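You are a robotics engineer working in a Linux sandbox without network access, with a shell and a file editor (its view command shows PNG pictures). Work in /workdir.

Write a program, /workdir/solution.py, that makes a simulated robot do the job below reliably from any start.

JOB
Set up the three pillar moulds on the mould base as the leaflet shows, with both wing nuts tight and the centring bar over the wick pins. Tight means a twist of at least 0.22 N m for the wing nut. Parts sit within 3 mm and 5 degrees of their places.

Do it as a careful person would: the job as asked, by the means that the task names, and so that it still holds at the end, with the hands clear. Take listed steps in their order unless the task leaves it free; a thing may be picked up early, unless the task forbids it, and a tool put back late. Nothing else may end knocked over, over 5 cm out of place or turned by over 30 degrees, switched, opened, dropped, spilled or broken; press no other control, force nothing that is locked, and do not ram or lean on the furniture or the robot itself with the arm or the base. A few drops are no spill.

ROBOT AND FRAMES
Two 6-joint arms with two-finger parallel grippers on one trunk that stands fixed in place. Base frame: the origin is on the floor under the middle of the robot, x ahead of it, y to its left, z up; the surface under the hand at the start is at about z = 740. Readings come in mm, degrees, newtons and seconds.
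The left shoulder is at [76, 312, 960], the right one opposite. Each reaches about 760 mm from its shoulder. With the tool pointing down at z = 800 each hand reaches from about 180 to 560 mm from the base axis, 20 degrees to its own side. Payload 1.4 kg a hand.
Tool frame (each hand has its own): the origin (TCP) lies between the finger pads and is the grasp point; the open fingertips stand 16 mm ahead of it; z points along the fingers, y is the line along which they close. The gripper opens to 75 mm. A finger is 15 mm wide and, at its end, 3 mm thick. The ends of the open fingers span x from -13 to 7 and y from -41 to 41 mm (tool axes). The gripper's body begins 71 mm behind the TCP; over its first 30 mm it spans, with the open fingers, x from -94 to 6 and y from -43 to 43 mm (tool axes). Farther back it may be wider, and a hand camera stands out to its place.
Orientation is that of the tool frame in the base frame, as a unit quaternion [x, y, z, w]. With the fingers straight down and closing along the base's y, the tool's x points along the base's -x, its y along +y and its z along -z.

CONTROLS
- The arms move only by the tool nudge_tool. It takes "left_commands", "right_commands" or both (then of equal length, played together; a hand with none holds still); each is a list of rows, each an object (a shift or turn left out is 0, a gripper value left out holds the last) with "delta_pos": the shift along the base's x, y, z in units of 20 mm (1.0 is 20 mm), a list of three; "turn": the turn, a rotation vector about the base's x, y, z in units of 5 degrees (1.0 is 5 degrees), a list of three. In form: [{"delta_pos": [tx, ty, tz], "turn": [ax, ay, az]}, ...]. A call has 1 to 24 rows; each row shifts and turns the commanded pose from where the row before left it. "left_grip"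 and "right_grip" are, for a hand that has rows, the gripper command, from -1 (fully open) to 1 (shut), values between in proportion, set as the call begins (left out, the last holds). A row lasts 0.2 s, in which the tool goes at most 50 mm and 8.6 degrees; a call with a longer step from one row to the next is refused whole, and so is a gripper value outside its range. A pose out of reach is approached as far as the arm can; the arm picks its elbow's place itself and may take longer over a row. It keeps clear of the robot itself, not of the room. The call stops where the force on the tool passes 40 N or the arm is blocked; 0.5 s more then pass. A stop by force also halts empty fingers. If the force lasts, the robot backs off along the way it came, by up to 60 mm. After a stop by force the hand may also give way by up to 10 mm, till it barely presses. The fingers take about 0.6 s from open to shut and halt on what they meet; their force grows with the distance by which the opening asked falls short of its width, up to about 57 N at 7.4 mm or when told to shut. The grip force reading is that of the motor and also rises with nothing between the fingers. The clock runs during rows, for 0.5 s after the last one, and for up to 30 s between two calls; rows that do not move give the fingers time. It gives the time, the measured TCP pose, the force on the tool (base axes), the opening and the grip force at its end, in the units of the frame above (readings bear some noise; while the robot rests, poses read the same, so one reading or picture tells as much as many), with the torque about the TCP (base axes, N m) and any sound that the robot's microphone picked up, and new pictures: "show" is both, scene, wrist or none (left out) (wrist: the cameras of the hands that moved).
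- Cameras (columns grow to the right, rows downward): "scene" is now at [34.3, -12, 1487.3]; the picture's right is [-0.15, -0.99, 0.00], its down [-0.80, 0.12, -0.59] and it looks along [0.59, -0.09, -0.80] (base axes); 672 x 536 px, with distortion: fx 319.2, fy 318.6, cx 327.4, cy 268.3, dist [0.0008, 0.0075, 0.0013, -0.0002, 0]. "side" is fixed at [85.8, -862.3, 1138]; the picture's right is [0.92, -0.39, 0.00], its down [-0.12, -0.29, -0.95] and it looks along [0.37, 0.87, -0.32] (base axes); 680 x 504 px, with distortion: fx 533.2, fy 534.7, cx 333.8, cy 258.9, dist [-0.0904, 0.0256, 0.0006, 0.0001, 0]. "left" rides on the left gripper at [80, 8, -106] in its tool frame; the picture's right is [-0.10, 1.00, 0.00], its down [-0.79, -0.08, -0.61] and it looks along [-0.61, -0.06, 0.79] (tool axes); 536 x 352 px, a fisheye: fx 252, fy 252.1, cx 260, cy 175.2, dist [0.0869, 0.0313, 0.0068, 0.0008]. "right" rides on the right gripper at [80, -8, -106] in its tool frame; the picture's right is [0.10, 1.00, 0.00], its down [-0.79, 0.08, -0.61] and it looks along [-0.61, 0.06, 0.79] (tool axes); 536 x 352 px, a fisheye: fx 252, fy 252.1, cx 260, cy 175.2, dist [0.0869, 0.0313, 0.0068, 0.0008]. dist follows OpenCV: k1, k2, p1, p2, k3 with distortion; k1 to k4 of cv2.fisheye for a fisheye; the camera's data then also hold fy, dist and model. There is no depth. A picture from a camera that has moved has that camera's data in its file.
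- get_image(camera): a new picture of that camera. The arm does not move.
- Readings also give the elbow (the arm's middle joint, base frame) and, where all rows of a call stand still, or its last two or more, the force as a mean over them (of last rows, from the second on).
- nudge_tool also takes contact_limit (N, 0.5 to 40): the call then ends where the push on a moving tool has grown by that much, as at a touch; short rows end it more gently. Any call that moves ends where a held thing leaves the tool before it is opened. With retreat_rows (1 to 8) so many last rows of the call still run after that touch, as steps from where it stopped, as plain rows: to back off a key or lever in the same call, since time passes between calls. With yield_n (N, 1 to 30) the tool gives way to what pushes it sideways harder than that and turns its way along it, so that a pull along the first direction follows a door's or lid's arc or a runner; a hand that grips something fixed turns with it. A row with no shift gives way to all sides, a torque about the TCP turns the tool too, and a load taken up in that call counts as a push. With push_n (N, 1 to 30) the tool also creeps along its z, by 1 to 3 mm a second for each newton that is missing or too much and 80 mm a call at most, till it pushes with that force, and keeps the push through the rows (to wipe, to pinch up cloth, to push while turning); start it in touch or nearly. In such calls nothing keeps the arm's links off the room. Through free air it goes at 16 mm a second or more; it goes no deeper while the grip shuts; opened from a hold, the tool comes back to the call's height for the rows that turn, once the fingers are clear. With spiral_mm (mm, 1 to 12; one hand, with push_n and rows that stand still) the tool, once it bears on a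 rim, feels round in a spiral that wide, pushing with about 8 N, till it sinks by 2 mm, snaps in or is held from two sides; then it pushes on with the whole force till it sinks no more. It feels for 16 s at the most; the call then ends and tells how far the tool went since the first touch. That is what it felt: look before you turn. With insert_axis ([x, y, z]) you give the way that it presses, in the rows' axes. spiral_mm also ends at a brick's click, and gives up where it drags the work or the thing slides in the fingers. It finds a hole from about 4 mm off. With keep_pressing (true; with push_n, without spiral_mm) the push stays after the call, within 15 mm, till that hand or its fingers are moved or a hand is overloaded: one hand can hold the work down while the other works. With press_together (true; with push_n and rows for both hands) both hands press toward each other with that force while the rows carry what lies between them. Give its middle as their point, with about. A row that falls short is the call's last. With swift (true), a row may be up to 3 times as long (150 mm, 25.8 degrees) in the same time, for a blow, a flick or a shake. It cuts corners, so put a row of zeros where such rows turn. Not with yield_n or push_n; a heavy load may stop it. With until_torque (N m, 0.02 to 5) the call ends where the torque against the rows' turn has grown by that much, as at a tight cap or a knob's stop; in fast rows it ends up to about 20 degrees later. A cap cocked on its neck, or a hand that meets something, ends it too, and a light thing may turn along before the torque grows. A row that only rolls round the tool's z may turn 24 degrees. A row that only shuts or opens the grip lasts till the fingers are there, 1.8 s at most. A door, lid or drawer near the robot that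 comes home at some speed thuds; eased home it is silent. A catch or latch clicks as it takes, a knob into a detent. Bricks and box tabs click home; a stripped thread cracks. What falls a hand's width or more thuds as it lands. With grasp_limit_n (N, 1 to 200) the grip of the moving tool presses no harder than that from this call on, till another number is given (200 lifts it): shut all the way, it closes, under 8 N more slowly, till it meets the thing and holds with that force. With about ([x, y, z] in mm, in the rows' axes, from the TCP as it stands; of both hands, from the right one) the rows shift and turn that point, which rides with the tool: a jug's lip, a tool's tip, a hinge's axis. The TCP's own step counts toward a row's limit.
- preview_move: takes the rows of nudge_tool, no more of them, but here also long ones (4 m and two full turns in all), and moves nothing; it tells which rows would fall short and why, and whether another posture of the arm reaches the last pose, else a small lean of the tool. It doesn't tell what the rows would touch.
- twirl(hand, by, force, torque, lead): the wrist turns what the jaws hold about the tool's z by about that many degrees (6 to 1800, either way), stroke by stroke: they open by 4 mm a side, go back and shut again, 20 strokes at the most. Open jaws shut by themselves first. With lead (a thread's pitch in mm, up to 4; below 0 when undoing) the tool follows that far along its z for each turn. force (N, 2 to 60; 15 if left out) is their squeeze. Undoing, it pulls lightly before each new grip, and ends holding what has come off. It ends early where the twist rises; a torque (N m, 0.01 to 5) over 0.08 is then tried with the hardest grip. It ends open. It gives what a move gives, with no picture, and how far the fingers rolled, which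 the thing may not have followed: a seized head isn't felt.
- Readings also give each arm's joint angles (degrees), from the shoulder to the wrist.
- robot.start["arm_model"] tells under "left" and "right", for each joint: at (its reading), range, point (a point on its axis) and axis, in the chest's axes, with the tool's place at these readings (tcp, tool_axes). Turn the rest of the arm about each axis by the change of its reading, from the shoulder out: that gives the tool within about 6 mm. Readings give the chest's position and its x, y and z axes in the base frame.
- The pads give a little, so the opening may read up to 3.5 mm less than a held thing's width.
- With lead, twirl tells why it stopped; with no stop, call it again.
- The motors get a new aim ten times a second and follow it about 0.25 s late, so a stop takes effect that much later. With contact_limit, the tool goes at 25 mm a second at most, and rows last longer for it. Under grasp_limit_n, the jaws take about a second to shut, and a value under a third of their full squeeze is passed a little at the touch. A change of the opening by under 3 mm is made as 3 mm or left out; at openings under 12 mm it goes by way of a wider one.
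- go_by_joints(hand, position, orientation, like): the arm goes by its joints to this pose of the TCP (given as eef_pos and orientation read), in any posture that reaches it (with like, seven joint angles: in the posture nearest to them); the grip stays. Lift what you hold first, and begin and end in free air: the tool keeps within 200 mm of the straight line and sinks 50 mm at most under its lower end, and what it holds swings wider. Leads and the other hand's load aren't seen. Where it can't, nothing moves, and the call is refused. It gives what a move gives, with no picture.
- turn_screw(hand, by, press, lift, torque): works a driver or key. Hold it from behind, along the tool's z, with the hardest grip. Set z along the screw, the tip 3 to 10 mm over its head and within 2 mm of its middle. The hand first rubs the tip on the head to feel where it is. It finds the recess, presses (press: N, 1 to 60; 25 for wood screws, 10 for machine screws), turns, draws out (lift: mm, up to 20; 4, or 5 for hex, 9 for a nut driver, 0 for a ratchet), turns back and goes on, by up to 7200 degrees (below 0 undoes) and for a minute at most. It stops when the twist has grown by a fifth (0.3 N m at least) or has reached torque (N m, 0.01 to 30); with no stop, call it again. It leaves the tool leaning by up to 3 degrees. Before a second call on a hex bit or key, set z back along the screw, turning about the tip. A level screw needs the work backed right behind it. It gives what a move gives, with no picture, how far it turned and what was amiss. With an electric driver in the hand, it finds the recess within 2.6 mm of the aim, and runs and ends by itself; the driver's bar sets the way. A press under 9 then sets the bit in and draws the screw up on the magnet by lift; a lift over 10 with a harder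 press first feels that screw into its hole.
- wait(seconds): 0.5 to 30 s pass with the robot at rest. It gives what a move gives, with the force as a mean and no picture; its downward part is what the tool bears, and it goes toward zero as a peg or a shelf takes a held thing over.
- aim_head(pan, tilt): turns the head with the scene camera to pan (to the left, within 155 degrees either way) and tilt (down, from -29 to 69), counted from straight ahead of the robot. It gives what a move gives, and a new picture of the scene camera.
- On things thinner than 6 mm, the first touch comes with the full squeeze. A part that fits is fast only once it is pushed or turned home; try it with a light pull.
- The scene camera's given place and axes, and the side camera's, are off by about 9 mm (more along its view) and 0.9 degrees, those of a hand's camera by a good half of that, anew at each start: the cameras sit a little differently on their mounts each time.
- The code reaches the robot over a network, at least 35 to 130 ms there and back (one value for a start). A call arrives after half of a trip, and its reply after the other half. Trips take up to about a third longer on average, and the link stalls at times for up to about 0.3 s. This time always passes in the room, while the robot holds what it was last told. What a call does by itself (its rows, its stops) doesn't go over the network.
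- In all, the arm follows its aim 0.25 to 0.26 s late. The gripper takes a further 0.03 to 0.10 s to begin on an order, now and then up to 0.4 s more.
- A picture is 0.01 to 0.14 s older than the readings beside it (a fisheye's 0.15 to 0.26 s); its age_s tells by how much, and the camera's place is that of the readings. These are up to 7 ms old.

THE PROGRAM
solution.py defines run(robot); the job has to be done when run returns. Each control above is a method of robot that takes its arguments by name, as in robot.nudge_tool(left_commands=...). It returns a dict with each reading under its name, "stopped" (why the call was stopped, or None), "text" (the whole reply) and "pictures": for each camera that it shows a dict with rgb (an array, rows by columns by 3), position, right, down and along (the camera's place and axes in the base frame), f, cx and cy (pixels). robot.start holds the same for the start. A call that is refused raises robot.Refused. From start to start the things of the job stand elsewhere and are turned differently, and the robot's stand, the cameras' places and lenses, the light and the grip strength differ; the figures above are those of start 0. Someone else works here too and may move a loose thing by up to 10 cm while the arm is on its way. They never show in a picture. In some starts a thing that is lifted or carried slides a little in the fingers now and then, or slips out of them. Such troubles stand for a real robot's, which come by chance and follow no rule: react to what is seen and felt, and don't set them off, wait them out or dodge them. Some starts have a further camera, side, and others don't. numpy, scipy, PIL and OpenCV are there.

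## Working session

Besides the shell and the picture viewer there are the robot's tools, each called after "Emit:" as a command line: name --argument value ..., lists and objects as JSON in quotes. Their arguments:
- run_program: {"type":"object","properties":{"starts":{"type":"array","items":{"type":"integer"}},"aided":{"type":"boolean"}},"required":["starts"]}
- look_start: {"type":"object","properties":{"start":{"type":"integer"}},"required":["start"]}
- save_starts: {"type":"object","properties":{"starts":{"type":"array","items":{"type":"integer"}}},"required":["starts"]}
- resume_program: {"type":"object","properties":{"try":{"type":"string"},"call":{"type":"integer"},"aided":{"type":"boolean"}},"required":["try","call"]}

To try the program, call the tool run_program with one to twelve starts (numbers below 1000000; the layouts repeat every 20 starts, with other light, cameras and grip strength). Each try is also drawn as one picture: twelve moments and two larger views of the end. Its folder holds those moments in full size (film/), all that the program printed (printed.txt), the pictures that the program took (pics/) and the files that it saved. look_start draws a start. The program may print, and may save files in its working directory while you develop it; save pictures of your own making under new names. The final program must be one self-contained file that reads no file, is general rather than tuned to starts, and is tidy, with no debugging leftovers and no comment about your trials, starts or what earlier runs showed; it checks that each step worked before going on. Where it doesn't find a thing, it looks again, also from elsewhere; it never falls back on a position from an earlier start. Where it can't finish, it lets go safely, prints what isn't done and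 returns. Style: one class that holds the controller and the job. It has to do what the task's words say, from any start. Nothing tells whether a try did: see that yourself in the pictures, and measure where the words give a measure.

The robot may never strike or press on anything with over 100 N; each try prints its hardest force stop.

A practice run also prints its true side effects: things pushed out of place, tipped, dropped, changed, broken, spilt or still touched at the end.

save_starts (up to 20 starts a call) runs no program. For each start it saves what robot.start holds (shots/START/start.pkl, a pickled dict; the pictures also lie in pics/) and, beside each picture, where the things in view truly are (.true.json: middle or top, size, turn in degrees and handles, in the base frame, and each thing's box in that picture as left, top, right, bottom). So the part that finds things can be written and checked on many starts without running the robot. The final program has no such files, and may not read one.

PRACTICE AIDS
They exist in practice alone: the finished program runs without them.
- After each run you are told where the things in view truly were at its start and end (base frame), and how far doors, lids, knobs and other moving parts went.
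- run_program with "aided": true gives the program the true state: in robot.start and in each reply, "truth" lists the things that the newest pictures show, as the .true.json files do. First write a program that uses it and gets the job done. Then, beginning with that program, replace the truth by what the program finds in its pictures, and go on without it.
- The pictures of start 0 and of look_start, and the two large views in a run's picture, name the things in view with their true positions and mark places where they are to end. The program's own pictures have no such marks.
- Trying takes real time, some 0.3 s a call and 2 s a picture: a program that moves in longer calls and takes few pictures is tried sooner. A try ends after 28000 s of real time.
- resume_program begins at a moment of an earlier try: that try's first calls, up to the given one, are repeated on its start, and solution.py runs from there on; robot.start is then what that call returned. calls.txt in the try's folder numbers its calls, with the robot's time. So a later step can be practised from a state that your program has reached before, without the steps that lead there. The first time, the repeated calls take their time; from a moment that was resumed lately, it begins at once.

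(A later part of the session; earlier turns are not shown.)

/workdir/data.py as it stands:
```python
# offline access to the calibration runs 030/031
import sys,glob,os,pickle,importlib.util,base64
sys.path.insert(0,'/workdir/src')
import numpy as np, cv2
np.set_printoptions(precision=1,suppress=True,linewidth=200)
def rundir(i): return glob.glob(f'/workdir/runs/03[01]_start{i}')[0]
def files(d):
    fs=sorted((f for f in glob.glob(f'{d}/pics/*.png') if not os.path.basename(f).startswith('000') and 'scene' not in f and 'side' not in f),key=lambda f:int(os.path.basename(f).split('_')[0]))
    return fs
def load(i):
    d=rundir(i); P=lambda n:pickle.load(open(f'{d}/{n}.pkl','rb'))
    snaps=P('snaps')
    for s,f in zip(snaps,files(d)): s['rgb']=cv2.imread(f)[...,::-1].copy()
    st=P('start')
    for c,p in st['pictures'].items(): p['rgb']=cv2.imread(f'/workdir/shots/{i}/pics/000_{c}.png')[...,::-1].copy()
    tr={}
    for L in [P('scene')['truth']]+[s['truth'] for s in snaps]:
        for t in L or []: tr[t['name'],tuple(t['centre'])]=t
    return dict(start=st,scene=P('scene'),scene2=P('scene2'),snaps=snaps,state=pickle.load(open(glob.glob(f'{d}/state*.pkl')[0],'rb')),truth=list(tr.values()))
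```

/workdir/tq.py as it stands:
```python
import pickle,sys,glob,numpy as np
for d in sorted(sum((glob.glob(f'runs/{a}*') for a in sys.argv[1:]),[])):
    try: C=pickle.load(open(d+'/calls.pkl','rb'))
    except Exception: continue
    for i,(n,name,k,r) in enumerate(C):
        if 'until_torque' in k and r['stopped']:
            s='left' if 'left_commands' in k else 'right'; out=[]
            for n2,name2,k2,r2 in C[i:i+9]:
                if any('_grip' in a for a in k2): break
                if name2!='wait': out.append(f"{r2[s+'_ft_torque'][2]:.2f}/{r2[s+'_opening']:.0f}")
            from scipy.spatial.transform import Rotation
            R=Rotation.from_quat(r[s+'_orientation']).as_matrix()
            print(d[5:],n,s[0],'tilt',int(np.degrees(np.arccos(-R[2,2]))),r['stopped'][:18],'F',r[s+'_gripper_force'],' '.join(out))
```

```bash
cd /workdir && cat src/job.py
```

```text
from ctl import *
#--
    def check_hold(self, arm, v):
        """See how the held part sits in the fingers."""
        held = arm.held
        lever = np.eye(6)
        lever[:3, 3:] = np.radians(np.cross(np.eye(3), held.first[:3, 3] - held.grasp.pad)).T
        doubt = lever @ np.diag(held.part.give) ** 2 @ lever.T
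        tool = v.T @ inv(arm.mount)
        held.part.T = tool @ held.T
        others = [(shape, inv(tool) @ T) for shape, T in self.around(held.part, held.part.T)]
        own = Bag(**{**vars(v), 'T': arm.mount})
        found = max((fit([own], held.part.shape, frame(x * X) @ held.T, doubt, others, (6, 4, 3, 2, 2), held.first) for x in (0, -3, 3)),
                    key=lambda f: f.score)
        if found.score > .4:
            held.T = found.T
        held.part.T = tool @ held.T

    # Planning

    def awkwardness(self, arm, part, poses, aims, opening, rise, touch):
        """The cost of working on a part with the tool at each pose; infinite where it is out of reach or meets something.

        Poses like those that have been tried on it before cost more."""
        cost = np.full(len(poses), np.inf)
        at = np.flatnonzero((poses[:, 2, 2] < -.05) & (abs(poses[:, 2, 1]) < .6))
        ways = np.array([poses[at], poses[at] @ frame(-BACK * Z), frame(rise * Z) @ poses[at]])
        q = joints(arm, ways)
        spare = room(arm, q).min(0)
        fine = spare > 1
        if fine.any():
            free = np.minimum(*(self.clearance(arm, way, min(75, opening), part, touch) for way in ways[:2, fine]))
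            sight = np.linspace((ways[0, fine] @ arm.mount)[:, :3, 3], aims[at[fine]], 30, axis=1)[:, :-3]
            way_in = np.minimum(*(self.headroom(arm, ways[0, fine] @ frame(-back * Z), min(75, opening), part) for back in (BACK, 22)))
            worn = sum(10 * np.exp(-((gap(ways[0, fine], T) / 20) ** 2).sum(1)) for who, T in part.tried if who is arm)
            cost[at[fine]] = np.where(free > 0, worn + 12 / spare[fine] + 6 / (abs(free) + .5) + (q[0, fine, 5] / 150) ** 2
                                      + np.interp(q[:, fine, 2].min(0), [28, 36, 48], [12, 5, 0]) + np.interp(way_in, [0, 15], [7, 0])
                                      + np.interp(self.least_gap(sight, 0, part), [0, 12], [4, 0]), np.inf)
        return cost

    def choices(self, part, places, rise, gape=None, grasps=None):
        """For each arm, place and grasp, how awkward the best tool pose is, and how the part is turned for it."""
        places = np.array(places)[:, None] @ part.same
        aims = places[..., :3, 3].reshape(-1, 3) + 12 * Z
        cost = np.array([[self.awkwardness(arm, part, (places @ g.T).reshape(-1, 4, 4), aims, g.width + (gape or g.gape), rise, g.touch)
                          .reshape(places.shape[:2]) + g.cost / 2 for g in grasps or part.grasps] for arm in self.arms]).swapaxes(1, 2)
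        return cost.min(3), places[np.arange(len(places))[:, None], cost.argmin(3)]

    def drafts(self, part, n):
        """Tool poses drawn at random, with their pads' points and closing lines: pinches from any side, and the proper grasps askew."""
        draw = self.chance
        for ends, across, width in part.pinches:
            S = part.T @ part.same[draw.integers(len(part.same), size=n)]
            skew, along, depth = draw.normal(0, .12, (n, 3)), draw.uniform(-1, 1, n), draw.uniform(5, 14.5, n)
            line = S[:, :3, :3] @ across
            y = unit(line + skew)
            z = unit(cross(y, cross(draw.normal(0, .8, (n, 3)) * [1, 1, 0] - Z, y)))
            R, pads = np.stack([cross(y, z), y, z], 2), np.outer(depth, Z) - 2 * X
            points = np.insert(np.mean(ends, 0) + np.outer(along, np.ptp(ends, axis=0) / 2), 3, 1, axis=1)
            poses = frames((S @ points[..., None])[:, :3, 0] - (R @ pads[..., None])[..., 0], R)
            yield poses, pads, line, width, part.flat, 30 * np.linalg.norm(skew, axis=1) + 4 * abs(along) + depth / 2
        for g in part.grasps:
            skew = draw.normal(0, [11, 5, 8], (n // 5, 3))
            S = part.T @ part.same[draw.integers(len(part.same), size=len(skew))] @ g.T
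            poses = S @ frames(g.pad, Rotation.from_rotvec(skew, degrees=True).as_matrix()) @ frame(-g.pad)
            yield poses, g.pad + 0 * skew, S[:, :3, 1], g.width, g.touch, np.linalg.norm(skew, axis=1) / 3 + g.cost / 2

    def improvise(self, part):
        """Rough grasps for shifting a part that the proper ones do not reach."""
        found = []
        for poses, pads, line, width, touch, own in self.drafts(part, 2500):
            for arm in self.arms:
                cost = own + np.maximum(*(self.awkwardness(arm, part, poses, poses[:, :3, 3], width + gape, 30, touch) for gape in (0, 13)))
                for i in np.argsort(cost)[:min(8, np.isfinite(cost).sum())]:
                    twist = frame(pads[i], turn(np.degrees(np.cross(line[i] @ poses[i, :3, :3], Y)))) @ frame(-pads[i])
                    found.append((cost[i], Bag(T=inv(part.T) @ poses[i], pad=pads[i], width=width, gape=13, touch=touch,
                                               rough=True, twist=twist, cost=2 * own[i])))
        return [g for _, g in sorted(found, key=lambda pair: pair[0])[:10]]

    def rested(self, part, R, yaws, count):
        """Poses of the part, turned by R and then about the vertical, on free and level spots between it and the base."""
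        ends = np.array([board.T[:3, 3] for board in self.boards])
        x, y = spread(ends[:, 0].mean() + np.arange(-100, 131, 23), np.arange(ends[1, 1] - 85, ends[0, 1] + 86, 23))
        P = np.c_[x, y, self.level_under(np.c_[x, y, x])]
        P = P[(P[:, 2] <= BOARD) & (self.least_gap((P + 45 * Z)[:, None], 0, part) > 35)]
        P = P[np.argsort(np.linalg.norm(P - part.T[:3, 3], axis=1) + np.linalg.norm(P - self.base.T[:3, 3], axis=1))]
        turns = ROUND[::24 // yaws] @ resting(part, R)
        half = np.ptp(put(turns[0], corners(part)), axis=0) / 2 + 8
        outline = np.column_stack(spread(*(np.linspace(-h, h, 2 + int(h / 8)) for h in half[:2]), [15])) @ ROUND[::24 // yaws, :3, :3].swapaxes(1, 2)
        chosen, poses = [], np.zeros((0, 4, 4))
        for p in P:
            if len(chosen) < count and all(np.linalg.norm(p - c) > 55 for c in chosen):
                level = (self.level_under((outline + p).reshape(-1, 3)) == p[2]).reshape(yaws, -1).all(1)
                fine = level & (self.least_gap(outline + p, 0, part) > 14)
                chosen, poses = chosen + [p] * int(fine.any()), np.r_[poses, frame(p) @ turns[fine]]
        return poses

    def sweeps(self, arm, nut, T):
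        """How far each grasp can turn a nut at T in one stroke, for starts ten degrees apart."""
        way = screwed(T[:3, 3], np.arange(0, 360, 10))[:, None] @ T @ np.array([g.T for g in nut.grasps])
        q, back = joints(arm, np.array([way, way @ frame(-25 * Z)]))
        fine = (room(arm, q) > 2) & (q[..., 2] > 50) & (room(arm, back) > 0) & (back[..., 2] > 46) & [not g.touch for g in nut.grasps]
        if fine.any():
            fine[fine] = self.clearance(arm, way[fine], 50, nut) > .5
        fine &= np.roll(fine, -1, 0) & (abs(np.roll(q[..., 5], -1, 0) - q[..., 5]) < 60)
        return np.array([np.cumprod(np.roll(fine, -k, 0), 0).sum(0) for k in range(36)]) * 10

    def goals(self, part):
        """The options for bringing a part home; a nut must leave the wrist room to turn it."""
        home = self.base.T @ part.home
        if part.kind != 'nut':
            return self.choices(part, [home], part.rise, 7)
        sweeps = np.array([self.sweeps(arm, part, home) for arm in self.arms])
        places = home @ frames(np.zeros(3), spin(Z, -np.arange(0, 360, 10)))
        cost = np.array([[self.awkwardness(arm, part, places @ g.T, places[:, :3, 3] + 12 * Z, 50, part.rise + 4, False) + 20 * (g.width < 30)
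                          for g in part.grasps] for arm in self.arms]).swapaxes(1, 2)
        cost = np.where(sweeps > 70, cost + 4 - np.minimum(sweeps, 200) / 40, np.inf)
        return cost, np.broadcast_to(places[:, None], sweeps.shape + (4, 4))

    def plan(self, part):
        """The next move of a part: straight to its goal if that is easy, else to a spot from which it is."""
        def move(grasps, start, end, final):
            cost = start[0] + end[0]
            i, j, k = np.unravel_index(cost.argmin(), cost.shape)
            return Bag(cost=cost.min(), arm=self.arms[i], grasp=grasps[k], start=start[1][i, 0, k], end=end[1][i, j, k], final=final)
        start = self.choices(part, [part.T], 30)
        lying = part.T[2, 2] < .8 if part.kind == 'nut' else abs(part.T[2, 2]) < .8
        final = not (lying and part.kind == 'nut')
        if final:
            goal = self.goals(part)
        else:
            goals = np.concatenate([self.rested(part, turn(X * lean), 12, 8) for lean in (24, 31, 37)])
            cost, poses = self.choices(part, goals, 30)
            goal = cost + np.interp(goals[:, 2, 2], [.8, .91], [6, 0])[:, None], poses
        moves = [move(part.grasps, start, goal, final)]
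        stops = np.zeros((0, 4, 4))
        if moves[0].cost > (9 if final else 22):
            if final and part.kind != 'pin':
                stops = self.rested(part, np.eye(3), 24 if len(part.same) < 24 else 1, 16)
            if lying:
                stops = np.r_[stops, self.rested(part, turn(X * part.leans[-1]), 12, 8)]
        if len(stops):
            cost, poses = self.choices(part, stops, 30)
            onward = (cost + goal[0].min(1, keepdims=True)).min((0, 2))[:, None] + 1
            moves.append(move(part.grasps, start, (cost + onward, poses), False))
            rough = self.improvise(part) if min(m.cost for m in moves) > (20 if part.kind == 'seal' else 35) else []
            if rough:
                start = self.choices(part, [part.T], 30, grasps=rough)
                for places, later in (stops, onward - 15), (self.rested(part, part.T[:3, :3], 12, 6), 40):
                    if len(places):
                        cost, poses = self.choices(part, places, 30, grasps=rough)
                        cost[:, np.linalg.norm((places - part.T)[:, :2, 3], axis=1) < 30] += 30
                        moves.append(move(rough, start, (cost + later, poses), False))
        best = min(moves, key=lambda m: m.cost)
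        if best.cost == np.inf:
            raise Setback('no grasp is in reach')
        return best

    # Handling

    def take(self, arm, part, g, force):
        """Move in on a part from behind the grasp and shut the fingers on it."""
        before = arm.opening

        def give_up(why):
            self.grip(arm, before)
            self.back_off(arm)
            raise Setback(why)
        for back in (22, 8, 0):
            goal = part.T @ g.T @ frame(-back * Z)
            self.line(arm, goal)
            if (inv(self.pose(arm)) @ goal)[2, 3] > 4.5 and self.now[arm.side + '_force'] @ goal[:3, 2] < -8:
                give_up('something is in the way')
        self.settle(arm, part.T @ g.T, .8, 2, g.pad)
        if g.touch:
            self.line(arm, frame(-2 * Z) @ part.T @ g.T, touch=True)
        width = self.grip(arm, 0, force)
        if not max(g.width * (.3 if g.rough else 1) - 5, 1) < width < g.width + (8 if g.rough else 3 if force < 200 else .5):
            give_up('the fingers did not close on it')
        first = moved(frame(), gap(inv(self.pose(arm)) @ part.T @ g.T, frame()) * [1, 0, 1, 0, 1, 0]) @ g.twist @ inv(g.T)
        arm.held = Bag(part=part, T=first, first=first, grasp=g, width=width, origin=part.T)

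    def pick(self, move, part):
        """Lift a part after a last look, which tells more across the line of sight than along it."""
        arm, g = self.make_way(move.arm), move.grasp
        part.T = move.start
        part.tried.append((arm, part.T @ g.T))
        self.grip(arm, min(75, g.width + g.gape))
        self.travel(arm, part.T @ g.T @ frame(-BACK * Z))
        v = self.look(arm, part.T[:3, 3])
        found = self.refit(part, [v], 14, [4, 4, .7, .5, .5, 2])
        if found.score < .35 or self.slid(part, [v], found) is not found:
            raise Setback('it is not where it was')
        depth = unit((part.T - v.T)[:3, 3] * [1, 1, 0])
        part.T = frame(-.7 * depth * np.clip((found.T - part.T)[:3, 3] @ depth, -3, 3)) @ found.T
        self.take(arm, part, g, part.force)
        self.line(arm, frame(30 * Z) @ self.pose(arm), 6)

    def release(self, arm, back=BACK):
        held, arm.held = arm.held, None
        held.part.T = self.pose(arm) @ held.T
        self.grip(arm, np.clip(max(held.width, held.grasp.width - 1) + (7 if held.part.kind == 'plate' else 11), 14, 75))
        self.back_off(arm, back)

    def lower(self, arm, T, end=-1.):
        """Lower the held part toward a pose till it is there or bears on something."""
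        stalls = 0
        while self.height(arm, T) > end and stalls < 2:
            before = self.height(arm, T)
            self.line(arm, frame(Z * min(before - 3.5, before * .4)) @ T @ inv(arm.held.T), 3, touch=True)
            stalls = stalls + 1 if before - self.height(arm, T) < 1 else 0

    def press(self, arm, T, force, shake):
        """Push the held part down toward a pose with a growing force."""
        held, drift = arm.held, np.zeros(6)
        miss = gap(self.pose(arm) @ held.T, T)
        for push in [*np.arange(4, force, 3), force, force]:
            before, goal = miss[2], frame(Z * miss[2]) @ T @ inv(held.T)
            drift += .5 * (joints(arm, goal) - joints(arm, self.pose(arm))) * (push > 4)
            stopped = self.bear(arm, goal, held.T[:3, 3], -push * Z, shake, drift)
            miss = gap(self.pose(arm) @ held.T, T)
            if stopped or miss[2] < -6 or np.linalg.norm(miss[:2]) > 6 or (miss[2] < 1.5 and before - miss[2] < 1.2 and push > .7 * force):
                break
        self.relax(arm)

    def set_down(self, arm, T):
        """Put the held part down; one that leans is only skimmed onto its edge, from which it tips upright."""
        self.travel(arm, frame(25 * Z) @ T @ inv(arm.held.T))
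        self.check_hold(arm, self.look(arm, T[:3, 3]))
        if .7 < T[2, 2] < .93:
            self.hover(arm, frame(14 * T[:3, 2] * [1, 1, 0]) @ T, 6)
            self.line(arm, T @ inv(arm.held.T), 3, touch=True)
        else:
            self.lower(arm, T, -4)
            self.relax(arm)
        self.release(arm)

    def plain_spot(self, arm, T):
        """A pose near T in which the camera sees the held part's foot against the bare table."""
        poses = frames(T[:3, 3] + [s * r + Z * h for h in (10, 50) for r in (50, 80, 110) for s in ring(1, 0, n=12)], T[:3, :3])
        poses = poses[(room(arm, joints(arm, poses)) > 2) & (self.clearance(arm, poses) > 15)]
        if not len(poses):
            return T
        feet, eyes = (poses @ arm.held.T)[:, :3, 3], (poses @ arm.mount)[:, :3, 3]
        behind = np.linspace(feet, feet + (feet - eyes) * ((TABLE - feet[:, 2]) / (feet - eyes)[:, 2])[:, None], 8, axis=1)
        free = np.min([distance(t, behind).min(1) for t in self.things if t.T is not None and t is not arm.held.part], 0)
        return poses[np.argmax(np.minimum(free, 35) - np.linalg.norm(poses[:, :3, 3] - T[:3, 3], axis=1) / 20)]

    def hover(self, arm, T, height):
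        """Bring the held part exactly over a pose."""
        self.settle(arm, frame(height * Z) @ T @ inv(arm.held.T), .6, 4, arm.held.T[:3, 3])

    def height(self, arm, T):
        """How far the held part is over a pose."""
        return (self.pose(arm) @ arm.held.T - T)[2, 3]

    def anchor(self, arm, thing, views, reach, doubt):
        """Let a thing whose place is known show where the hand is; gives the fit."""
        found = self.refit(thing, views, reach, doubt)
        if found.score > .45:
            shift = frame(thing.T[:3, 3] - found.T[:3, 3])
            arm.foot = shift @ arm.foot
            for v in views:
                v.T = shift @ v.T
        return found

    def take_aim(self, arm, T, again=False):
        """See where the held part and its place are from the hand; a pin that is drawn back may lift its seal."""
        part = arm.held.part
        v = self.look(arm, T[:3, 3])
        if part.kind == 'tube' or (part.kind == 'pin' and not again):
            seal = min(self.seals, key=lambda s: np.linalg.norm(s.T[:3, 3] - T[:3, 3]))
            self.anchor(arm, seal, [v], 4, [1.5, 1.5, .2, .2, .2, .2])
        if part.kind != 'pin':
            self.check_hold(arm, v)

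    def thread(self, arm, T):
        """Turn the held nut onto its stud, and try it with a light pull."""
        held = arm.held
        self.lower(arm, T, -4)
        down = frame(self.height(arm, T) * Z) @ T @ inv(held.T)
        self.bear(arm, down, held.T[:3, 3], -3 * Z)
        way = screwed(T[:3, 3], np.arange(5, 61, 5)) @ down
        self.follow(arm, way, touch=True)
        before = self.height(arm, T)
        self.bear(arm, way[-1], held.T[:3, 3], 5 * Z)
        caught = self.height(arm, T) < min(before + 3.5, 3.5)
        self.relax(arm)
        return caught

    def push_home(self, arm, T):
        """Lower the held part into its place and press it home; one that goes in askew is righted and pressed again."""
        part = arm.held.part
        self.lower(arm, T)
        for _ in range(3):
            self.press(arm, T, part.push, part.shake)
            self.look(arm, T[:3, 3])
            miss = gap(self.pose(arm) @ arm.held.T, T)
            if miss[2] > part.mouth / 3 + 2.5 or np.linalg.norm(miss[:2]) < 4:
                return miss[2] <= part.mouth / 3 + 2.5
            self.hover(arm, T, miss[2] + 1)
        return False

    def seat(self, arm, T):
        """Bring the held part home, feeling about for its place if it does not go in at once."""
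        held, part = arm.held, arm.held.part
        above = frame((part.rise + 8) * Z) @ T
        if part.kind == 'pin':
            self.travel(arm, self.plain_spot(arm, above @ inv(held.T)), 15)
            self.check_hold(arm, self.snap(arm))
        self.travel(arm, above @ inv(held.T), 15)
        self.hover(arm, T, part.rise + 4)
        self.take_aim(arm, T)
        across = unit((T @ inv(held.T))[:3, 1] * [1, 1, 0])
        for again, aside in enumerate((ASIDE[1:6] * 1.4 if part.kind == 'nut' else ASIDE) @ [np.cross(across, Z), across]):
            self.hover(arm, T, part.mouth + 4)
            self.take_aim(arm, T, again)
            self.hover(arm, frame(aside) @ T, part.mouth + 2.5)
            if (self.thread if part.kind == 'nut' else self.push_home)(arm, frame(aside) @ T):
                break
        else:
            self.hover(arm, T, part.rise + 8)
            raise Setback('it does not go into its place')
        self.release(arm, 25 if part.kind == 'nut' else BACK)
        part.T = frame(T[:3, 3], part.T[:3, :3]) if part.kind == 'nut' else T
        found = self.refit(part, [self.look(arm, T[:3, 3])], 6, [2, 2, 1, 2, 2, 2])
        miss = abs(gap(found.T, part.T))
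        part.seated = found.score > .3 and miss[:3].max() < 5 and miss[3:5].max() < 6
        if not part.seated:
            part.T = found.T
            raise Setback('it does not sit in its place')

    def install(self, part):
        """Take a part one move nearer to its place."""
        self.locate(part)
        self.inspect(part)
        home = self.base.T @ part.home
        miss = (part.T - home)[:3, 3]
        if part is not self.bar and np.linalg.norm(miss[:2]) < (7 if part.kind == 'nut' else 2.2) and -10 < miss[2] < 2.2 and part.T[2, 2] > .996:
            part.seated, part.T = True, frame(home[:3, 3] + miss[2] * Z, spin(Z, angle(Z, X, part.T[:3, 0]))) if part.kind == 'nut' else home
            return
        move = self.plan(part)
        self.pick(move, part)
        part.tried += [(move.arm, move.end @ move.grasp.T)] * move.final
        (self.set_down if not move.final else self.seat_bar if part is self.bar else self.seat)(move.arm, move.end)

    def wind(self, arm, sweep):
        """Turn the held nut by so many degrees, or till it is tight; gives whether it is."""
        def turned(degrees):
            return screwed((self.pose(arm) @ arm.held.T)[:3, 3], degrees) @ self.pose(arm)
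        twists = [0]
        if 'torque' in (self.follow(arm, turned(np.arange(5, sweep + 1, 5)), until_torque=.25) or ''):
            while len(twists) < 6 and max(twists) - .08 < twists[-1] <= TIGHT and joints(arm, turned(4))[2] > 42:
                self.follow(arm, turned([2, 4]), touch=True)
                twists.append(self.now[arm.side + '_ft_torque'][2])
            self.relax(arm)
        return twists[-1] > TIGHT

    def stroke(self, nut):
        """Turn a nut on as far as a wrist goes; gives whether it is tight."""
        sweeps = np.array([self.sweeps(arm, nut, nut.T)[::18] for arm in self.arms])
        worth = np.minimum(sweeps, 200) / [1 + g.cost / 15 for g in nut.grasps]
        worth /= np.reshape([1 + np.linalg.norm((self.pose(arm) - nut.T)[:3, 3]) / 900 for arm in self.arms], (2, 1, 1))
        i, j, k = np.unravel_index(worth.argmax(), worth.shape)
        if not sweeps[i, j, k]:
            raise Setback('no grasp is in reach')
        arm, g, nut.T = self.make_way(self.arms[i]), nut.grasps[k], nut.T @ nut.same[j]
        if not g.width + 9 < arm.opening < 52:
            self.grip(arm, g.width + 11)
        self.travel(arm, nut.T @ g.T @ frame(-25 * Z), 8)
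        found = self.anchor(arm, nut, [self.look(arm, nut.T[:3, 3])], 6, [2, 2, .5, .3, .3, 8])
        if found.score > .45:
            nut.T = frame(nut.T[:3, 3], spin(Z, angle(Z, X, found.T[:3, 0])))
        self.take(arm, nut, g, 200)
        start, before = self.pose(arm), nut.T
        try:
            return self.wind(arm, min(sweeps[i, j, k], 220))
        finally:
            arm.held = None
            nut.T = screwed(before[:3, 3], (10 - angle(Z, start[:3, 1], self.pose(arm)[:3, 1])) % 360 - 10) @ before
            self.grip(arm, g.width + 10)
            self.back_off(arm, 25)

    def review(self, nut):
        """See whether a nut is still on its stud, and how it is turned there."""
        views, fits = self.two_views(nut.T[:3, 3] + 10 * Z, nut), []
        stud = (self.base.T @ nut.home)[:2, 3]
        for nut.T in frame([*stud, nut.T[2, 3]]) @ ROUND[:12]:
            fits.append(self.refit(nut, views, 6, [2, 2, 2, .3, .3, 8], .5))
        found = max(fits, key=lambda f: f.score)
        nut.T = frame([*stud, found.T[2, 3]], spin(Z, angle(Z, X, found.T[:3, 0])))
        nut.seated = found.score > .4 or not all(v.placed for v in views)

    def tighten(self, nut):
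        """Screw a nut down; after a setback it has to be seen on its stud again."""
        if not nut.seated:
            return self.install(nut)
        try:
            nut.tight = any(self.stroke(nut) for _ in range(40))
        except Setback:
            self.review(nut)
            raise

    def tips(self, views):
        """Where the views show the tips of the pins, which lean in their holes."""
        found = []
        for pin in self.pins:
            top = frame(put(pin.T, 126 * Z))
            others = self.around(pin, top)
            T = slide(views, PIN_TIP, top, 18, others, level=True)
            found.append(fit(views, PIN_TIP, T, [3, 3, 2, 2, 2, 1], others, (3, 2, 2), slack=.3).T[:3, 3])
        return np.array(found)

    def slip_on(self, arm, T):
        """Slip the held bar over the pins at a slant, one by one, each following it to the next one's tip."""
        held, views = arm.held, []
        for side in (-1, 1):
            self.travel(arm, carried(arm, self.raised(arm, T @ frame(55 * side * Y) @ inv(held.T), 42, 6)), 10)
            views.append(self.snap(arm) if views else self.look(arm, T[:3, 3]))
            self.check_hold(arm, views[-1])
        self.anchor(arm, self.plate, views, 6, [3, 3, 3, .3, .3, .3])
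        tips = put(inv(T), self.tips(views))
        tips = tips[np.argsort(-tips[:, 0])]
        tips[:, 2] = tips[:, 2].mean()
        stages = [(pin, depth, 5) for pin in range(3) for depth in (-2.2, -2, 3)] + [(2, 8, 2.5), (2, 13, 0)]
        for pin, depth, slant in [(0, -12, 5), *stages]:
            goal = T @ frame(tips[pin] - depth * Z, turn(slant * Y)) @ frame(-HOLES[pin])
            self.line(arm, goal @ inv(held.T), 3, touch=True)
            if depth > 0 and (put(self.pose(arm) @ held.T, HOLES) - put(goal, HOLES))[:, 2].max() > 2.8:
                return False
        self.lay_bar(arm, T)
        self.check_hold(arm, self.snap(arm))
        return abs(put(inv(T) @ self.bar.T, HOLES)[:, 2]).max() < 6

    def lay_bar(self, arm, T):
        self.hover(arm, T, 3)
        self.lower(arm, T)
        self.relax(arm)

    def seat_bar(self, arm, T):
        """Put the held bar over the pins, and shift it till it lies in the middle."""
        bar, g = self.bar, arm.held.grasp
        for _ in range(5):
            if self.slip_on(arm, T):
                break
            self.relax(arm)
            self.line(arm, frame(32 * Z) @ self.pose(arm), 4)
        else:
            raise Setback('it does not go over the pins')
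        for tolerance in 1.6, 1.8, 2, 2.2, 2.4:
            self.release(arm)
            views = self.two_views(T[:3, 3], bar)
            for v in views:
                self.anchor(arm, self.plate, [v], 4, [2, 2, 2, .3, .3, .3])
            bar.T = T
            found, flat = (self.refit(bar, views, 12, [4, 4, loose, loose, loose, 3], .3) for loose in (3, .2))
            if flat.score < max(.4, found.score - .1):
                bar.T = found.T
                break
            bar.T = flat.T
            bar.seated = np.linalg.norm(put(inv(T) @ bar.T, HOLES) - HOLES, axis=1).max() < tolerance
            if bar.seated:
                return
            self.grip(self.make_way(arm), g.width + g.gape)
            self.travel(arm, bar.T @ g.T @ frame(-BACK * Z))
            self.anchor(arm, bar, [self.look(arm, T[:3, 3])], 6, [2, 2, 2, .3, .3, 1])
            self.take(arm, bar, g, bar.force)
            self.lay_bar(arm, T)
        raise Setback('it does not sit in its place')

    def empty_hands(self):
        for arm in self.arms:
            if arm.held:
                self.set_down(arm, arm.held.origin)

    def persist(self, part, step, done):
        """Repeat a step till it has worked, putting back what is in hand after each setback."""
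        for _ in range(16):
            if done():
                return
            try:
                self.empty_hands()
                step(part)
            except (Setback, ValueError, self.robot.Refused) as trouble:
                print(f'{part.name}: {trouble}')
        if not done():
            raise LookupError(f'the {part.name} could not be set up')

    def get_ready(self):
        self.fold(self.left)
        for arm in self.arms:
            self.park(arm)
        self.find_bench()
        self.calibrate()

    def assemble(self):
        for part in self.parts:
            self.persist(part, self.install, lambda: part.seated)
            if part is self.nuts[-1]:
                for nut in self.nuts:
                    self.persist(nut, self.tighten, lambda: nut.tight)

    def withdraw(self):
        self.empty_hands()
        for arm in self.arms:
            self.park(arm)

    def run(self):
        for steps in (self.get_ready, self.assemble), (self.withdraw,):
            try:
                for step in steps:
                    step()
            except (Setback, LookupError, ValueError, self.robot.Refused) as trouble:
                print('Cannot go on:', trouble)
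        undone = [f'{p.name} not in place' for p in self.parts if not p.seated] + ['wing nut not tight' for n in self.nuts if not n.tight]
        print('Not done: ' + ', '.join(undone) if undone else 'The moulds are set up.')


def run(robot):
    Moulds(robot).run()
```

```bash
cd /workdir && ls -la runs/046_start109 | head -20; tail -5 runs/046_start109/calls.txt; tail -5 runs/046_start109/log.txt; cat devtail.py | head -120; cat dry.py; dmesg 2>/dev/null | tail
```

```text
total 1500
drwxr-xr-x   4 agent agent    4096 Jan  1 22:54 .
drwxr-xr-x 126 agent agent    4096 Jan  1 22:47 ..
-rw-r--r--   1 agent agent    2532 Jan  1  1970 calls.txt
drwxr-xr-x   2 agent agent    4096 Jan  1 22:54 film
-rw-r--r--   1 agent agent 1377790 Jan  1  1970 film.png
-rw-r--r--   1 agent agent    5202 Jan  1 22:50 log.txt
drwxr-xr-x   2 agent agent    4096 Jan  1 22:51 pics
-rw-r--r--   1 agent agent       0 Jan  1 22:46 printed.txt
-rw-r--r--   1 agent agent  107763 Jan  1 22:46 solution.py
-rw-r--r--   1 agent agent    5283 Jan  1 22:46 start.pkl
-rw-r--r--   1 agent agent    6784 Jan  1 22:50 state99.pkl
126 233.9 s wait
127 234.0 s get_image
128 236.3 s nudge_tool
129 237.4 s wait
130 237.4 s get_image
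95 176.1 nudge r n8  [ 436.  -283.7  948.4] F[-3.  -0.5 -1.2] o75.1 
96 177.2 wait r n0 {'seconds': 0.5} [ 436.1 -283.7  948.5] F[-2.  -0.6 -0.6] o75.1 
98 187.7 nudge r n13  [ 118.1 -396.5  987.6] F[ 0.8 -0.1  0.3] o75.1 
99 188.8 wait r n0 {'seconds': 0.5} [ 118.1 -396.5  987.6] F[0.6 0.  0.5] o75.1 
== MARK calibrated call 99 t 188.8
import pickle, base64, time as _time, traceback
np.set_printoptions(precision=1, suppress=True, linewidth=200)
LOG, FITS, PICS, BEAR, CALLS, SNAPS = [], [], [], [], [], []
_fit = fit
def fit(views, shape, T, doubt, others=(), reaches=(5, 3, 2, 2), prior=None, **k):
    k['reaches'] = reaches
    if prior is not None: k['prior'] = prior
    f = _fit(views, shape, T, doubt, others, **k)
    m = Dev.me
    name = next((t.name for t in m.things if t.shape is shape), 'tip')
    FITS.append(dict(name=name, views=[(getattr(v,'n',-1), getattr(v,'side',''), v.T) for v in views], free=[np.packbits(v.free) for v in views] if len(views)<3 else None, T0=k.get('prior', T), T1=T, T=f.T, score=f.score, seen=f.seen, doubt=doubt, k=k,
                     others=[(next((t.name for t in m.things if t.shape is s), '?'), at) for s, at in others]))
    if np.ravel(doubt)[0] != 20: LOG.append(f"   fit#{len(FITS)-1} {name} pic{[getattr(v,'n',-1) for v in views]} score {f.score:.2f} seen {f.seen:.0f} d {gap(f.T, k.get('prior', T))}")
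    return f
class Spy:
    def __init__(s, robot): s.r, s.start, s.Refused, s.n, s.last = robot, robot.start, robot.Refused, 0, None
    def __getattr__(s, name):
        def f(**k):
            r = getattr(s.r, name)(**k); s.n += 1; s.last = r
            if name != 'get_image': CALLS.append((s.n, name, k, {a: b for a, b in r.items() if a not in ('pictures', 'truth')}))
            side = k.get('hand') or k.get('camera') or ('left' if 'left_commands' in k else 'right')
            if name != 'get_image' and side in ('left', 'right'):
                LOG.append(f"{s.n} {r['time']} {name[:5]} {side[0]} n{len(k.get(side+'_commands',[]))} { {a:b for a,b in k.items() if 'commands' not in a} or ''} {np.array(r[side+'_eef_pos'])} F{np.array(r[side+'_force'])} o{r[side+'_opening']} {r['stopped'] or ''}"
                           + ''.join(' | ' + l for l in r['text'].split('\n') if not l.startswith(('time','left_','right_','chest','head pan','left joints','right joints'))))
            return r
        return f
def truth_pose(t, h):
    R = turn(Z * t['yaw'])
    if t['tilt'] > 45 and 'tube' in t['name']: R = R @ turn((X if t['tilt'] > 80 else -Y) * t['tilt'])
    return frame(t['centre'], R) @ frame(-Z * h / 2)
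def tilt_of(T): return int(np.degrees(np.arccos(np.clip(T[2, 2], -1, 1))).round())
class Dev(Moulds):
    def __init__(self, robot):
        Dev.me = self; self.truth = []; super().__init__(Spy(robot))
    def note(self, *a): LOG.append('>> ' + ' '.join(str(x) for x in a))
    def tr(self, p, L=None):
        c = middle_of(p, p.T) if p.T is not None else np.zeros(3); L = [t for t in L or self.truth or [] if t['name'].replace('mould ', '') in p.name]
        return L and (lambda t: (t['centre'], t['yaw'], t['tilt']))(min(L, key=lambda t: np.linalg.norm(t['centre'] - c)))
    def est(self, p): return None if p.T is None else (middle_of(p, p.T).round().tolist(), int(angle(Z, X, p.T[:3, 0])), tilt_of(p.T))
    def snap(self, arm):
        v = super().snap(arm); v.n, v.side = self.robot.n, arm.side; PICS.append(v.n); SNAPS.append(dict(n=v.n, side=arm.side, T=v.T, q=arm.q, play=arm.play, read=reading(self.now, arm.side), opening=self.now[arm.side + '_opening'], truth=self.robot.last.get('truth')))
        self.truth = self.robot.last.get('truth'); return v
    def look(self, arm, at, *a):
        was = [t.T for t in self.landmarks]; v = super().look(arm, at, *a)
        for t, T in zip(self.landmarks, was):
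            if t.T is not T: self.note('MOVED', t.name, gap(t.T, T), [(x['centre'], x['yaw']) for x in self.truth or [] if x['name'].endswith(t.name)])
        return v
    def survey(self, afresh):
        n = len(SNAPS); self.note('SURVEY', afresh, [p.name for p in self.parts if p.T is None]); super().survey(afresh)
        L = [t for s in SNAPS[n:] for t in s['truth'] or []]
        for p in self.parts:
            if not p.seated: self.note('  found', p.name, self.est(p), self.tr(p, L))
    def inspect(self, p):
        try: super().inspect(p)
        finally: self.note('INSPECT', p.name, self.est(p), self.tr(p))
    def check_hold(self, arm, v):
        super().check_hold(arm, v); self.note('HOLD', gap(arm.held.T, arm.held.first), self.est(arm.held.part), self.tr(arm.held.part))
    def plan(self, part):
        m = super().plan(part); self.note('PLAN', part.name, m.arm.side, 'cost %.1f' % m.cost, 'final', m.final, 'grasp', next((i for i, g in enumerate(part.grasps) if g is m.grasp), f'rough{m.grasp.width}/{m.grasp.pad[2]:.0f}'), m.start[:3, 3], m.end[:3, 3], 'tilts', 180 - tilt_of(m.start @ m.grasp.T), 180 - tilt_of(m.end @ m.grasp.T), tilt_of(m.end)); return m
    def miss(self, label, arm, T): self.note(label, gap(self.pose(arm) @ arm.held.T, T), self.now[arm.side + '_force'])
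    def hover(self, arm, T, h): super().hover(arm, T, h); self.miss('hover', arm, T)
    def lower(self, arm, T, *a): super().lower(arm, T, *a); self.miss('lower', arm, T)
    def press(self, arm, T, *a): super().press(arm, T, *a); self.miss('press', arm, T)
    def push_home(self, arm, T):
        r = super().push_home(arm, T); self.miss(f'PUSH {r}', arm, T); self.note('  is', self.tr(arm.held.part)); return r
    def thread(self, arm, T):
        r = super().thread(arm, T); self.miss(f'THREAD {r}', arm, T); return r
    def seat(self, arm, T):
        p = arm.held.part
        try: super().seat(arm, T)
        finally: self.note('SEAT', p.name, p.seated, self.est(p), self.tr(p))
    def stroke(self, nut):
        r = super().stroke(nut); self.note('STROKE', r, self.est(nut), self.tr(nut)); return r
    def tips(self, views):
        r = super().tips(views); b = next((t for t in self.truth or [] if t['name'] == 'mould base'), None); L = [t for t in self.truth or [] if t['name'] == 'wick pin']
        true = b and sorted((put(inv(frame(b['centre'], turn(Z * b['yaw']))), t['centre'])[:2].round(1).tolist(), t['tilt']) for t in L)[::-1]
        self.note('TIPS', *put(inv(self.base.T), r) - [[x, 0, 131] for x in (60, 0, -60)], 'true mid', true); return r
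    def line(self, arm, T, step=8., **k):
        r = super().line(arm, T, step, **k)
        if arm.held and arm.held.part is self.bar and step == 3: self.note('  bar', gap(self.pose(arm) @ arm.held.T, T @ arm.held.T), self.now[arm.side + '_force'], self.rel(self.bar))
        return r
    def slip_on(self, arm, T):
        r = super().slip_on(arm, T); self.miss(f'SLIP {r}', arm, T); self.note('  is', self.rel(self.bar)); return r
    def rel(self, p):
        b = next((t for t in self.robot.last.get('truth') or self.truth or [] if t['name'] == 'mould base'), None); t = self.tr(p, self.robot.last.get('truth'))
        return b and t and (put(inv(frame([*b['centre'][:2], 740], turn(Z * b['yaw']))), t[0]), t[1] - b['yaw'], t[2])
    def seat_bar(self, arm, T):
        try: super().seat_bar(arm, T)
        finally: self.note('SEAT bar', self.bar.seated, self.bar.T is not None and gap(inv(self.base.T) @ self.bar.T, self.bar.home), self.rel(self.bar))
    def persist(self, part, step, done):
        if done(): return
        def wrapped(p):
            try: step(p)
            except Setback as e: self.note('SETBACK', p.name, e, 'call', self.robot.n); raise
        super().persist(part, wrapped, done); self.mark(part.name)
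    def state(self):
        return pickle.dumps(dict(n=self.robot.n, errors=self.errors, changed=self.changed, slots=self.slots, things=[{k: v for k, v in vars(t).items() if k in ('T', 'seated', 'tight')} for t in self.things],
                                 arms=[{k: v for k, v in vars(a).items() if k not in ('marks', 'sights', 'held', 'view')} for a in self.arms]))
    def restore(self, s):
        self.robot.n, self.errors, self.changed = s['n'], s['errors'], s['changed']
        self.slots = s.get('slots', self.slots)
        for t, d in zip(self.things, s['things']): vars(t).update(d)
        for a, d in zip(self.arms, s['arms']): vars(a).update(d)
    def mark(self, label):
        self.call('wait', seconds=.5); LOG.append(f'== MARK {label} call {self.robot.n} t {self.now["time"]}'); open(f'state{self.robot.n}.pkl', 'wb').write(self.state()); open('log.txt', 'w').write('\n'.join(LOG) + '\n')
    def get_ready(self):
        if not STATES: super().get_ready(); self.mark('calibrated')
def run(robot):
    t0 = _time.time()
    if STATES:
        robot.start = {**pickle.loads(base64.b64decode(STATES['start'])), **{k: v for k, v in robot.start.items() if k != 'pictures'}}
        for p in robot.start['pictures'].values(): p['rgb'] = np.full((352, 536, 3), 100, np.uint8)
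    open('start.pkl', 'wb').write(pickle.dumps({**robot.start, 'truth': None, 'pictures': {c: {k: v for k, v in p.items() if k != 'rgb'} for c, p in robot.start['pictures'].items()}}))
    m = Dev(robot)
    if STATES: m.restore(pickle.loads(base64.b64decode(STATES['state'])))
    try:
        script(m)
    except Exception:
        print(traceback.format_exc()[-500:])
    open('log.txt', 'w').write('\n'.join(LOG) + '\n'); pickle.dump(FITS, open('fits.pkl', 'wb')); pickle.dump(CALLS, open('calls.pkl', 'wb')); pickle.dump(SNAPS, open('snaps.pkl', 'wb')); pickle.dump(PICS, open('picnums.pkl', 'wb'))
from data import *
import solution as S, time
from solution import *
class Fake:
    class Refused(Exception): pass
    def __init__(s,D):
        s.start=D['start']; s.now=dict(s.start); s.a={h:make_arm(s.start,h) for h in('left','right')}; s.a['left'].neighbour=np.array([[76,-312],[140,-440]]); s.a['right'].neighbour=np.array([[76,312],[220,300]]); s.T={h:reading(s.start,h) for h in s.a}; s.n=0; s.width=0; s.limit=0
    def nudge_tool(s,**k):
        s.now=dict(s.now,stopped=None,text='',time=s.now['time']+.5); s.n+=1
        for h in s.a:
            rows=k.get(h+'_commands',[]); assert len(rows)<=24; s.now['time']+=.2*len(rows)
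            for r in rows:
                d=np.r_[np.array(r.get('delta_pos',[0,0,0]))*20,np.array(r.get('turn',[0,0,0]))*5]
                assert np.linalg.norm(d[:3])<50 and np.linalg.norm(d[3:])<8.6,d
                s.T[h]=moved(s.T[h],d); q=inverse(s.a[h],s.T[h]); s.limit,s.where=min((s.limit,getattr(s,"where",())),(room(s.a[h],q),(s.n,h,q.round().tolist())))
                s.now[h+'_joint angles']=list(np.insert(q,2,0))
            s.now[h+'_eef_pos']=s.T[h][:3,3]; s.now[h+'_orientation']=Rotation.from_matrix(s.T[h][:3,:3]).as_quat(); s.now[h+'_ft_torque']=[0,0,1]
            if h+'_grip' in k:
                assert -1<=k[h+'_grip']<=1
                o=(1-k[h+'_grip'])*37.5; s.now[h+'_opening']=o if o>0 else s.width
        if 'until_torque' in k: s.now['stopped']='the torque'
        return s.now
    def wait(s,**k): return s.now
    def get_image(s,camera): return dict(s.now,pictures=s.start['pictures'],truth=[])
S._fit=lambda views,shape,T,*a,**k:Bag(T=k.get('prior',T),score=.9,seen=999); S.slide=lambda v,s,T,*a,**k:T
def nut_pose(p,t):
    T=frame(R=turn(Z*t['yaw'])@turn(X*t['tilt'])); return frame(t['centre']-middle_of(p,T))@T
class Dry(Dev):
    def get_ready(m):
        D=m.D; g=lambda n:[t for t in D['truth'] if t['name']==n]
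        for t,s in zip(m.landmarks,D['state']['things']): t.T=s[0]
        off=np.r_[m.base.T[:2,3]-g('mould base')[0]['centre'][:2],0]
        m.slots.sort(reverse=bool(m.base.T[1,0]>0)); m.rack_pins(); m.shelf.T=m.boards[0].T; L=g('mould leaflet')[0]
        m.furniture[0].T=frame([*L['centre'][:2],740]+off,turn(Z*wrap(L['yaw'],90)))@frame(-96.5*X); m.furniture[1].T=frame(m.boards[1].T[:3,3]+[230,-215,0])
        for p in m.seals+m.tubes+[m.plate,m.bar]:
            t=[t for t in D['truth'] if t['name'].replace('mould ','')==p.name][0]; p.T=frame(off)@truth_pose(t,np.ptp(corners(p)[:,2]))
        for p,t in zip(m.nuts,g('wing nut')): p.T=frame(off)@nut_pose(p,t)
        m.changed=False
        for a in m.arms: m.park(a)
    def take(m,arm,part,g,f): m.robot.r.width=g.width; super().take(arm,part,g,f)
    def tumble(m,part,*a): return Bag(T=part.T,score=.9)
    def laid(m,p,T): return (super().laid(p,T)[0] if p.kind=='nut' and 10<tilt_of(T)<45 else T),True
    def press(m,arm,T,*a): m.hover(arm,T,0)
    def thread(m,arm,T): super().thread(arm,T); return True
    def slip_on(m,arm,T): super().slip_on(arm,T); m.hover(arm,T,0); return True
    def mark(m,l): pass
    def set_down(m,arm,T): p=arm.held.part; super().set_down(arm,T); p.T=T
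os.makedirs('tmp/fake',exist_ok=True); os.chdir('tmp/fake')
for i in map(int,sys.argv[1:]):
    LOG.clear(); D=load(i); f=Fake(D); m=Dry(f); m.D=D; t=time.time(); m.run()
    print(i,round(time.time()-t),f.n,round(f.now['time']),round(f.limit),f.where if f.limit<-4 else "",' '.join((lambda w:w[-1][:2]+w[0][0]+':'+l.split('cost ')[0].split()[-1][0]+l.split('cost ')[1].split()[0]+('' if 'True' in l else 'R' if 'rough' in l else '*'))(l[8:].split(' left')[0].split(' right')[0].split()) for l in LOG if l.startswith('>> PLAN')),flush=True)
    open(f'log{i}.txt','w').write('\n'.join(LOG)); pickle.dump(CALLS,open(f"calls{i}.pkl","wb")); CALLS.clear()
```

```bash
cd /workdir && python tq.py 046 2>&1 | tail -30; ls; du -sh runs; df -h . | tail -1
```

```text
046_start103 1147 r tilt 32 stopped in row 3 ( F 58.2 0.05/12 0.29/12 0.31/13 0.29/13 0.41/13 0.56/13 0.23/13
046_start103 1302 r tilt 6 stopped in row 11  F 59.1 -0.03/38 0.25/38 0.34/38 0.49/38 -0.02/38
046_start105 1115 r tilt 27 stopped in row 11  F 54.8 -0.07/38 0.27/38 0.34/38 0.39/38 0.45/38 -0.06/38
046_start105 1270 r tilt 1 stopped in row 13  F 54.6 -0.12/38 0.30/38 0.42/38 0.49/38 -0.04/38
046_start107 953 r tilt 16 stopped in row 3 ( F 53.9 -0.04/13 0.21/13 0.32/13 0.35/13 0.34/13 0.37/14 0.04/14
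046_start107 971 r tilt 16 stopped in row 3 ( F 53.6 -0.04/13 0.42/13 0.42/14 0.36/14 0.32/14 0.03/14
046_start107 989 r tilt 17 stopped in row 3 ( F 54.3 -0.06/14 0.36/14 0.51/14 0.09/14
046_start107 1138 r tilt 8 stopped in row 13  F 53.8 -0.13/38 0.25/38 0.30/38 0.36/38 0.43/38 -0.07/38
046_start110 1018 r tilt 7 stopped in row 9 ( F 52.1 -0.04/13 0.32/13 0.38/13 0.38/13 0.43/14 0.07/14
046_start110 1176 r tilt 20 stopped in row 14  F 51.8 -0.06/38 0.24/38 0.32/38 0.45/38 -0.04/38
046_start111 1218 r tilt 36 stopped in row 8 ( F 60.4 -0.10/38 0.22/38 0.37/38 0.33/38 0.38/38 0.41/38 -0.03/38
046_start111 1235 r tilt 27 stopped in row 3 ( F 59.5 -0.04/13 0.32/13 0.45/13 0.09/13
046_start111 1384 r tilt 12 stopped in row 11  F 60.3 -0.12/38 0.29/38 0.27/38 0.30/38 0.41/38 0.50/38 0.03/38
046_start112 1019 r tilt 4 stopped in row 13  F 56.2 -0.07/38 0.27/38 0.36/38 0.42/38 0.45/38 -0.05/38
046_start112 1308 r tilt 33 stopped in row 21  F 56.0 -0.02/38 0.19/38 0.30/38 0.31/38 0.36/38 0.38/38 -0.05/38
046_start112 1325 r tilt 35 stopped in row 3 ( F 55.7 -0.08/13 0.31/13 0.37/13 0.40/13 0.39/13 0.30/14 0.09/14
046_start112 1344 r tilt 35 stopped in row 2 ( F 55.9 0.05/13 0.40/13 0.40/14 0.29/14 0.05/14
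046_start112 1359 r tilt 34 stopped in row 3 ( F 55.9 -0.05/14 0.50/14 0.16/14
046_start13 992 r tilt 11 stopped in row 14  F 56.2 -0.02/38 0.21/38 0.30/38 0.34/38 0.42/38 0.50/38 -0.03/38
046_start13 1131 l tilt 1 stopped in row 11  F 55.6 -0.12/38 0.29/38 0.41/38 0.40/38 0.56/38 -0.04/38
046_start16 1019 r tilt 12 stopped in row 11  F 51.8 -0.10/38 0.25/38 0.32/38 0.39/38 0.43/38 -0.01/38
046_start16 1165 l tilt 1 stopped in row 9 ( F 52.2 -0.04/38 0.40/38 0.36/38 0.41/38 0.45/38 -0.05/38
046_start17 1095 r tilt 1 stopped in row 12  F 57.7 -0.09/38 0.25/38 0.31/38 0.44/38 -0.07/38
046_start17 1433 l tilt 53 stopped in row 3 ( F 58.0 -0.01/13 0.25/13 0.31/13 0.29/13 0.29/14 0.20/14 0.04/14
046_start17 1452 l tilt 54 stopped in row 3 ( F 58.2 -0.11/14 0.27/14 0.42/14 0.59/14 0.16/14
046_start2 1092 r tilt 30 stopped in row 9 ( F 52.4 -0.10/38 0.28/38 0.37/38 0.36/38 0.39/38 0.46/38 0.01/38
046_start2 1239 r tilt 4 stopped in row 14  F 51.7 -0.10/38 0.30/38 0.36/38 0.40/38 0.50/38 0.01/38
046_start6 1238 r tilt 15 stopped in row 8 ( F 52.4 -0.06/38 0.28/38 0.38/38 0.43/38 0.02/38
046_start6 1508 r tilt 37 stopped in row 17  F 52.8 -0.05/38 0.19/38 0.26/38 0.18/38 -0.01/38
046_start6 1525 r tilt 39 stopped in row 3 ( F 52.8 0.03/13 0.26/13 0.29/13 0.26/13 0.40/13 0.44/13 0.18/13
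003_start18.pkl
003_start5.pkl
D.pkl
G.pkl
acc.py
aim.py
all.py
an.py
build.py
cam.py
cl.py
core.py
d0.txt
d1.py
d1.txt
d10.py
d2.py
d3.py
d4.py
d5.py
d6.py
d7.py
d8.py
d9.py
data.py
dev.py
devsol.py
devtail.py
dry.py
e1.py
e2.py
e3.py
e4.py
e5.py
e6.py
e7.py
ed.py
fake.py
fv.py
layouts.txt
lib0.py
lm.py
lm2.py
lt.py
m1.py
mk.py
mont.py
nutfit.pkl
o1.txt
o2.txt
old_vis.py
oor.py
osc.py
pics
pins.py
pk.py
pk2.py
prof.py
pt.py
pv.py
q1.py
q2.py
rest.py
rest2.py
runs
s1.py
s10.py
s11.py
s12.py
s2.py
s3.py
s4.py
s5.py
s6.py
s7.py
s8.py
s9.py
shots
sl.py
solution.py
src
src_old1
src_old2
src_old3
src_old4
src_old5
src_old6
src_old7
src_old8
src_old9
st.py
start0
sw.py
t1.py
t10.py
t11.py
t12.py
t13.py
t14.py
t15.py
t16.py
t17.py
t18.py
t19.py
t2.py
t20.py
t21.py
t22.py
t23.py
t24.py
t25.py
t26.py
t27.py
t28.py
t29.py
t3.py
t30.py
t31.py
t4.py
t5.py
t6.py
t7.py
t8.py
t9.py
t_list.py
t_list2.py
t_plan.py
tmp
tq.py
tq2.py
v
w2.py
w3.py
w4.py
why.py
x1.py
x2.py
x3.py
x4.py
x5.py
x6.py
3.5G	runs
/dev/vda        252G  5.1G   77G   7% /
```

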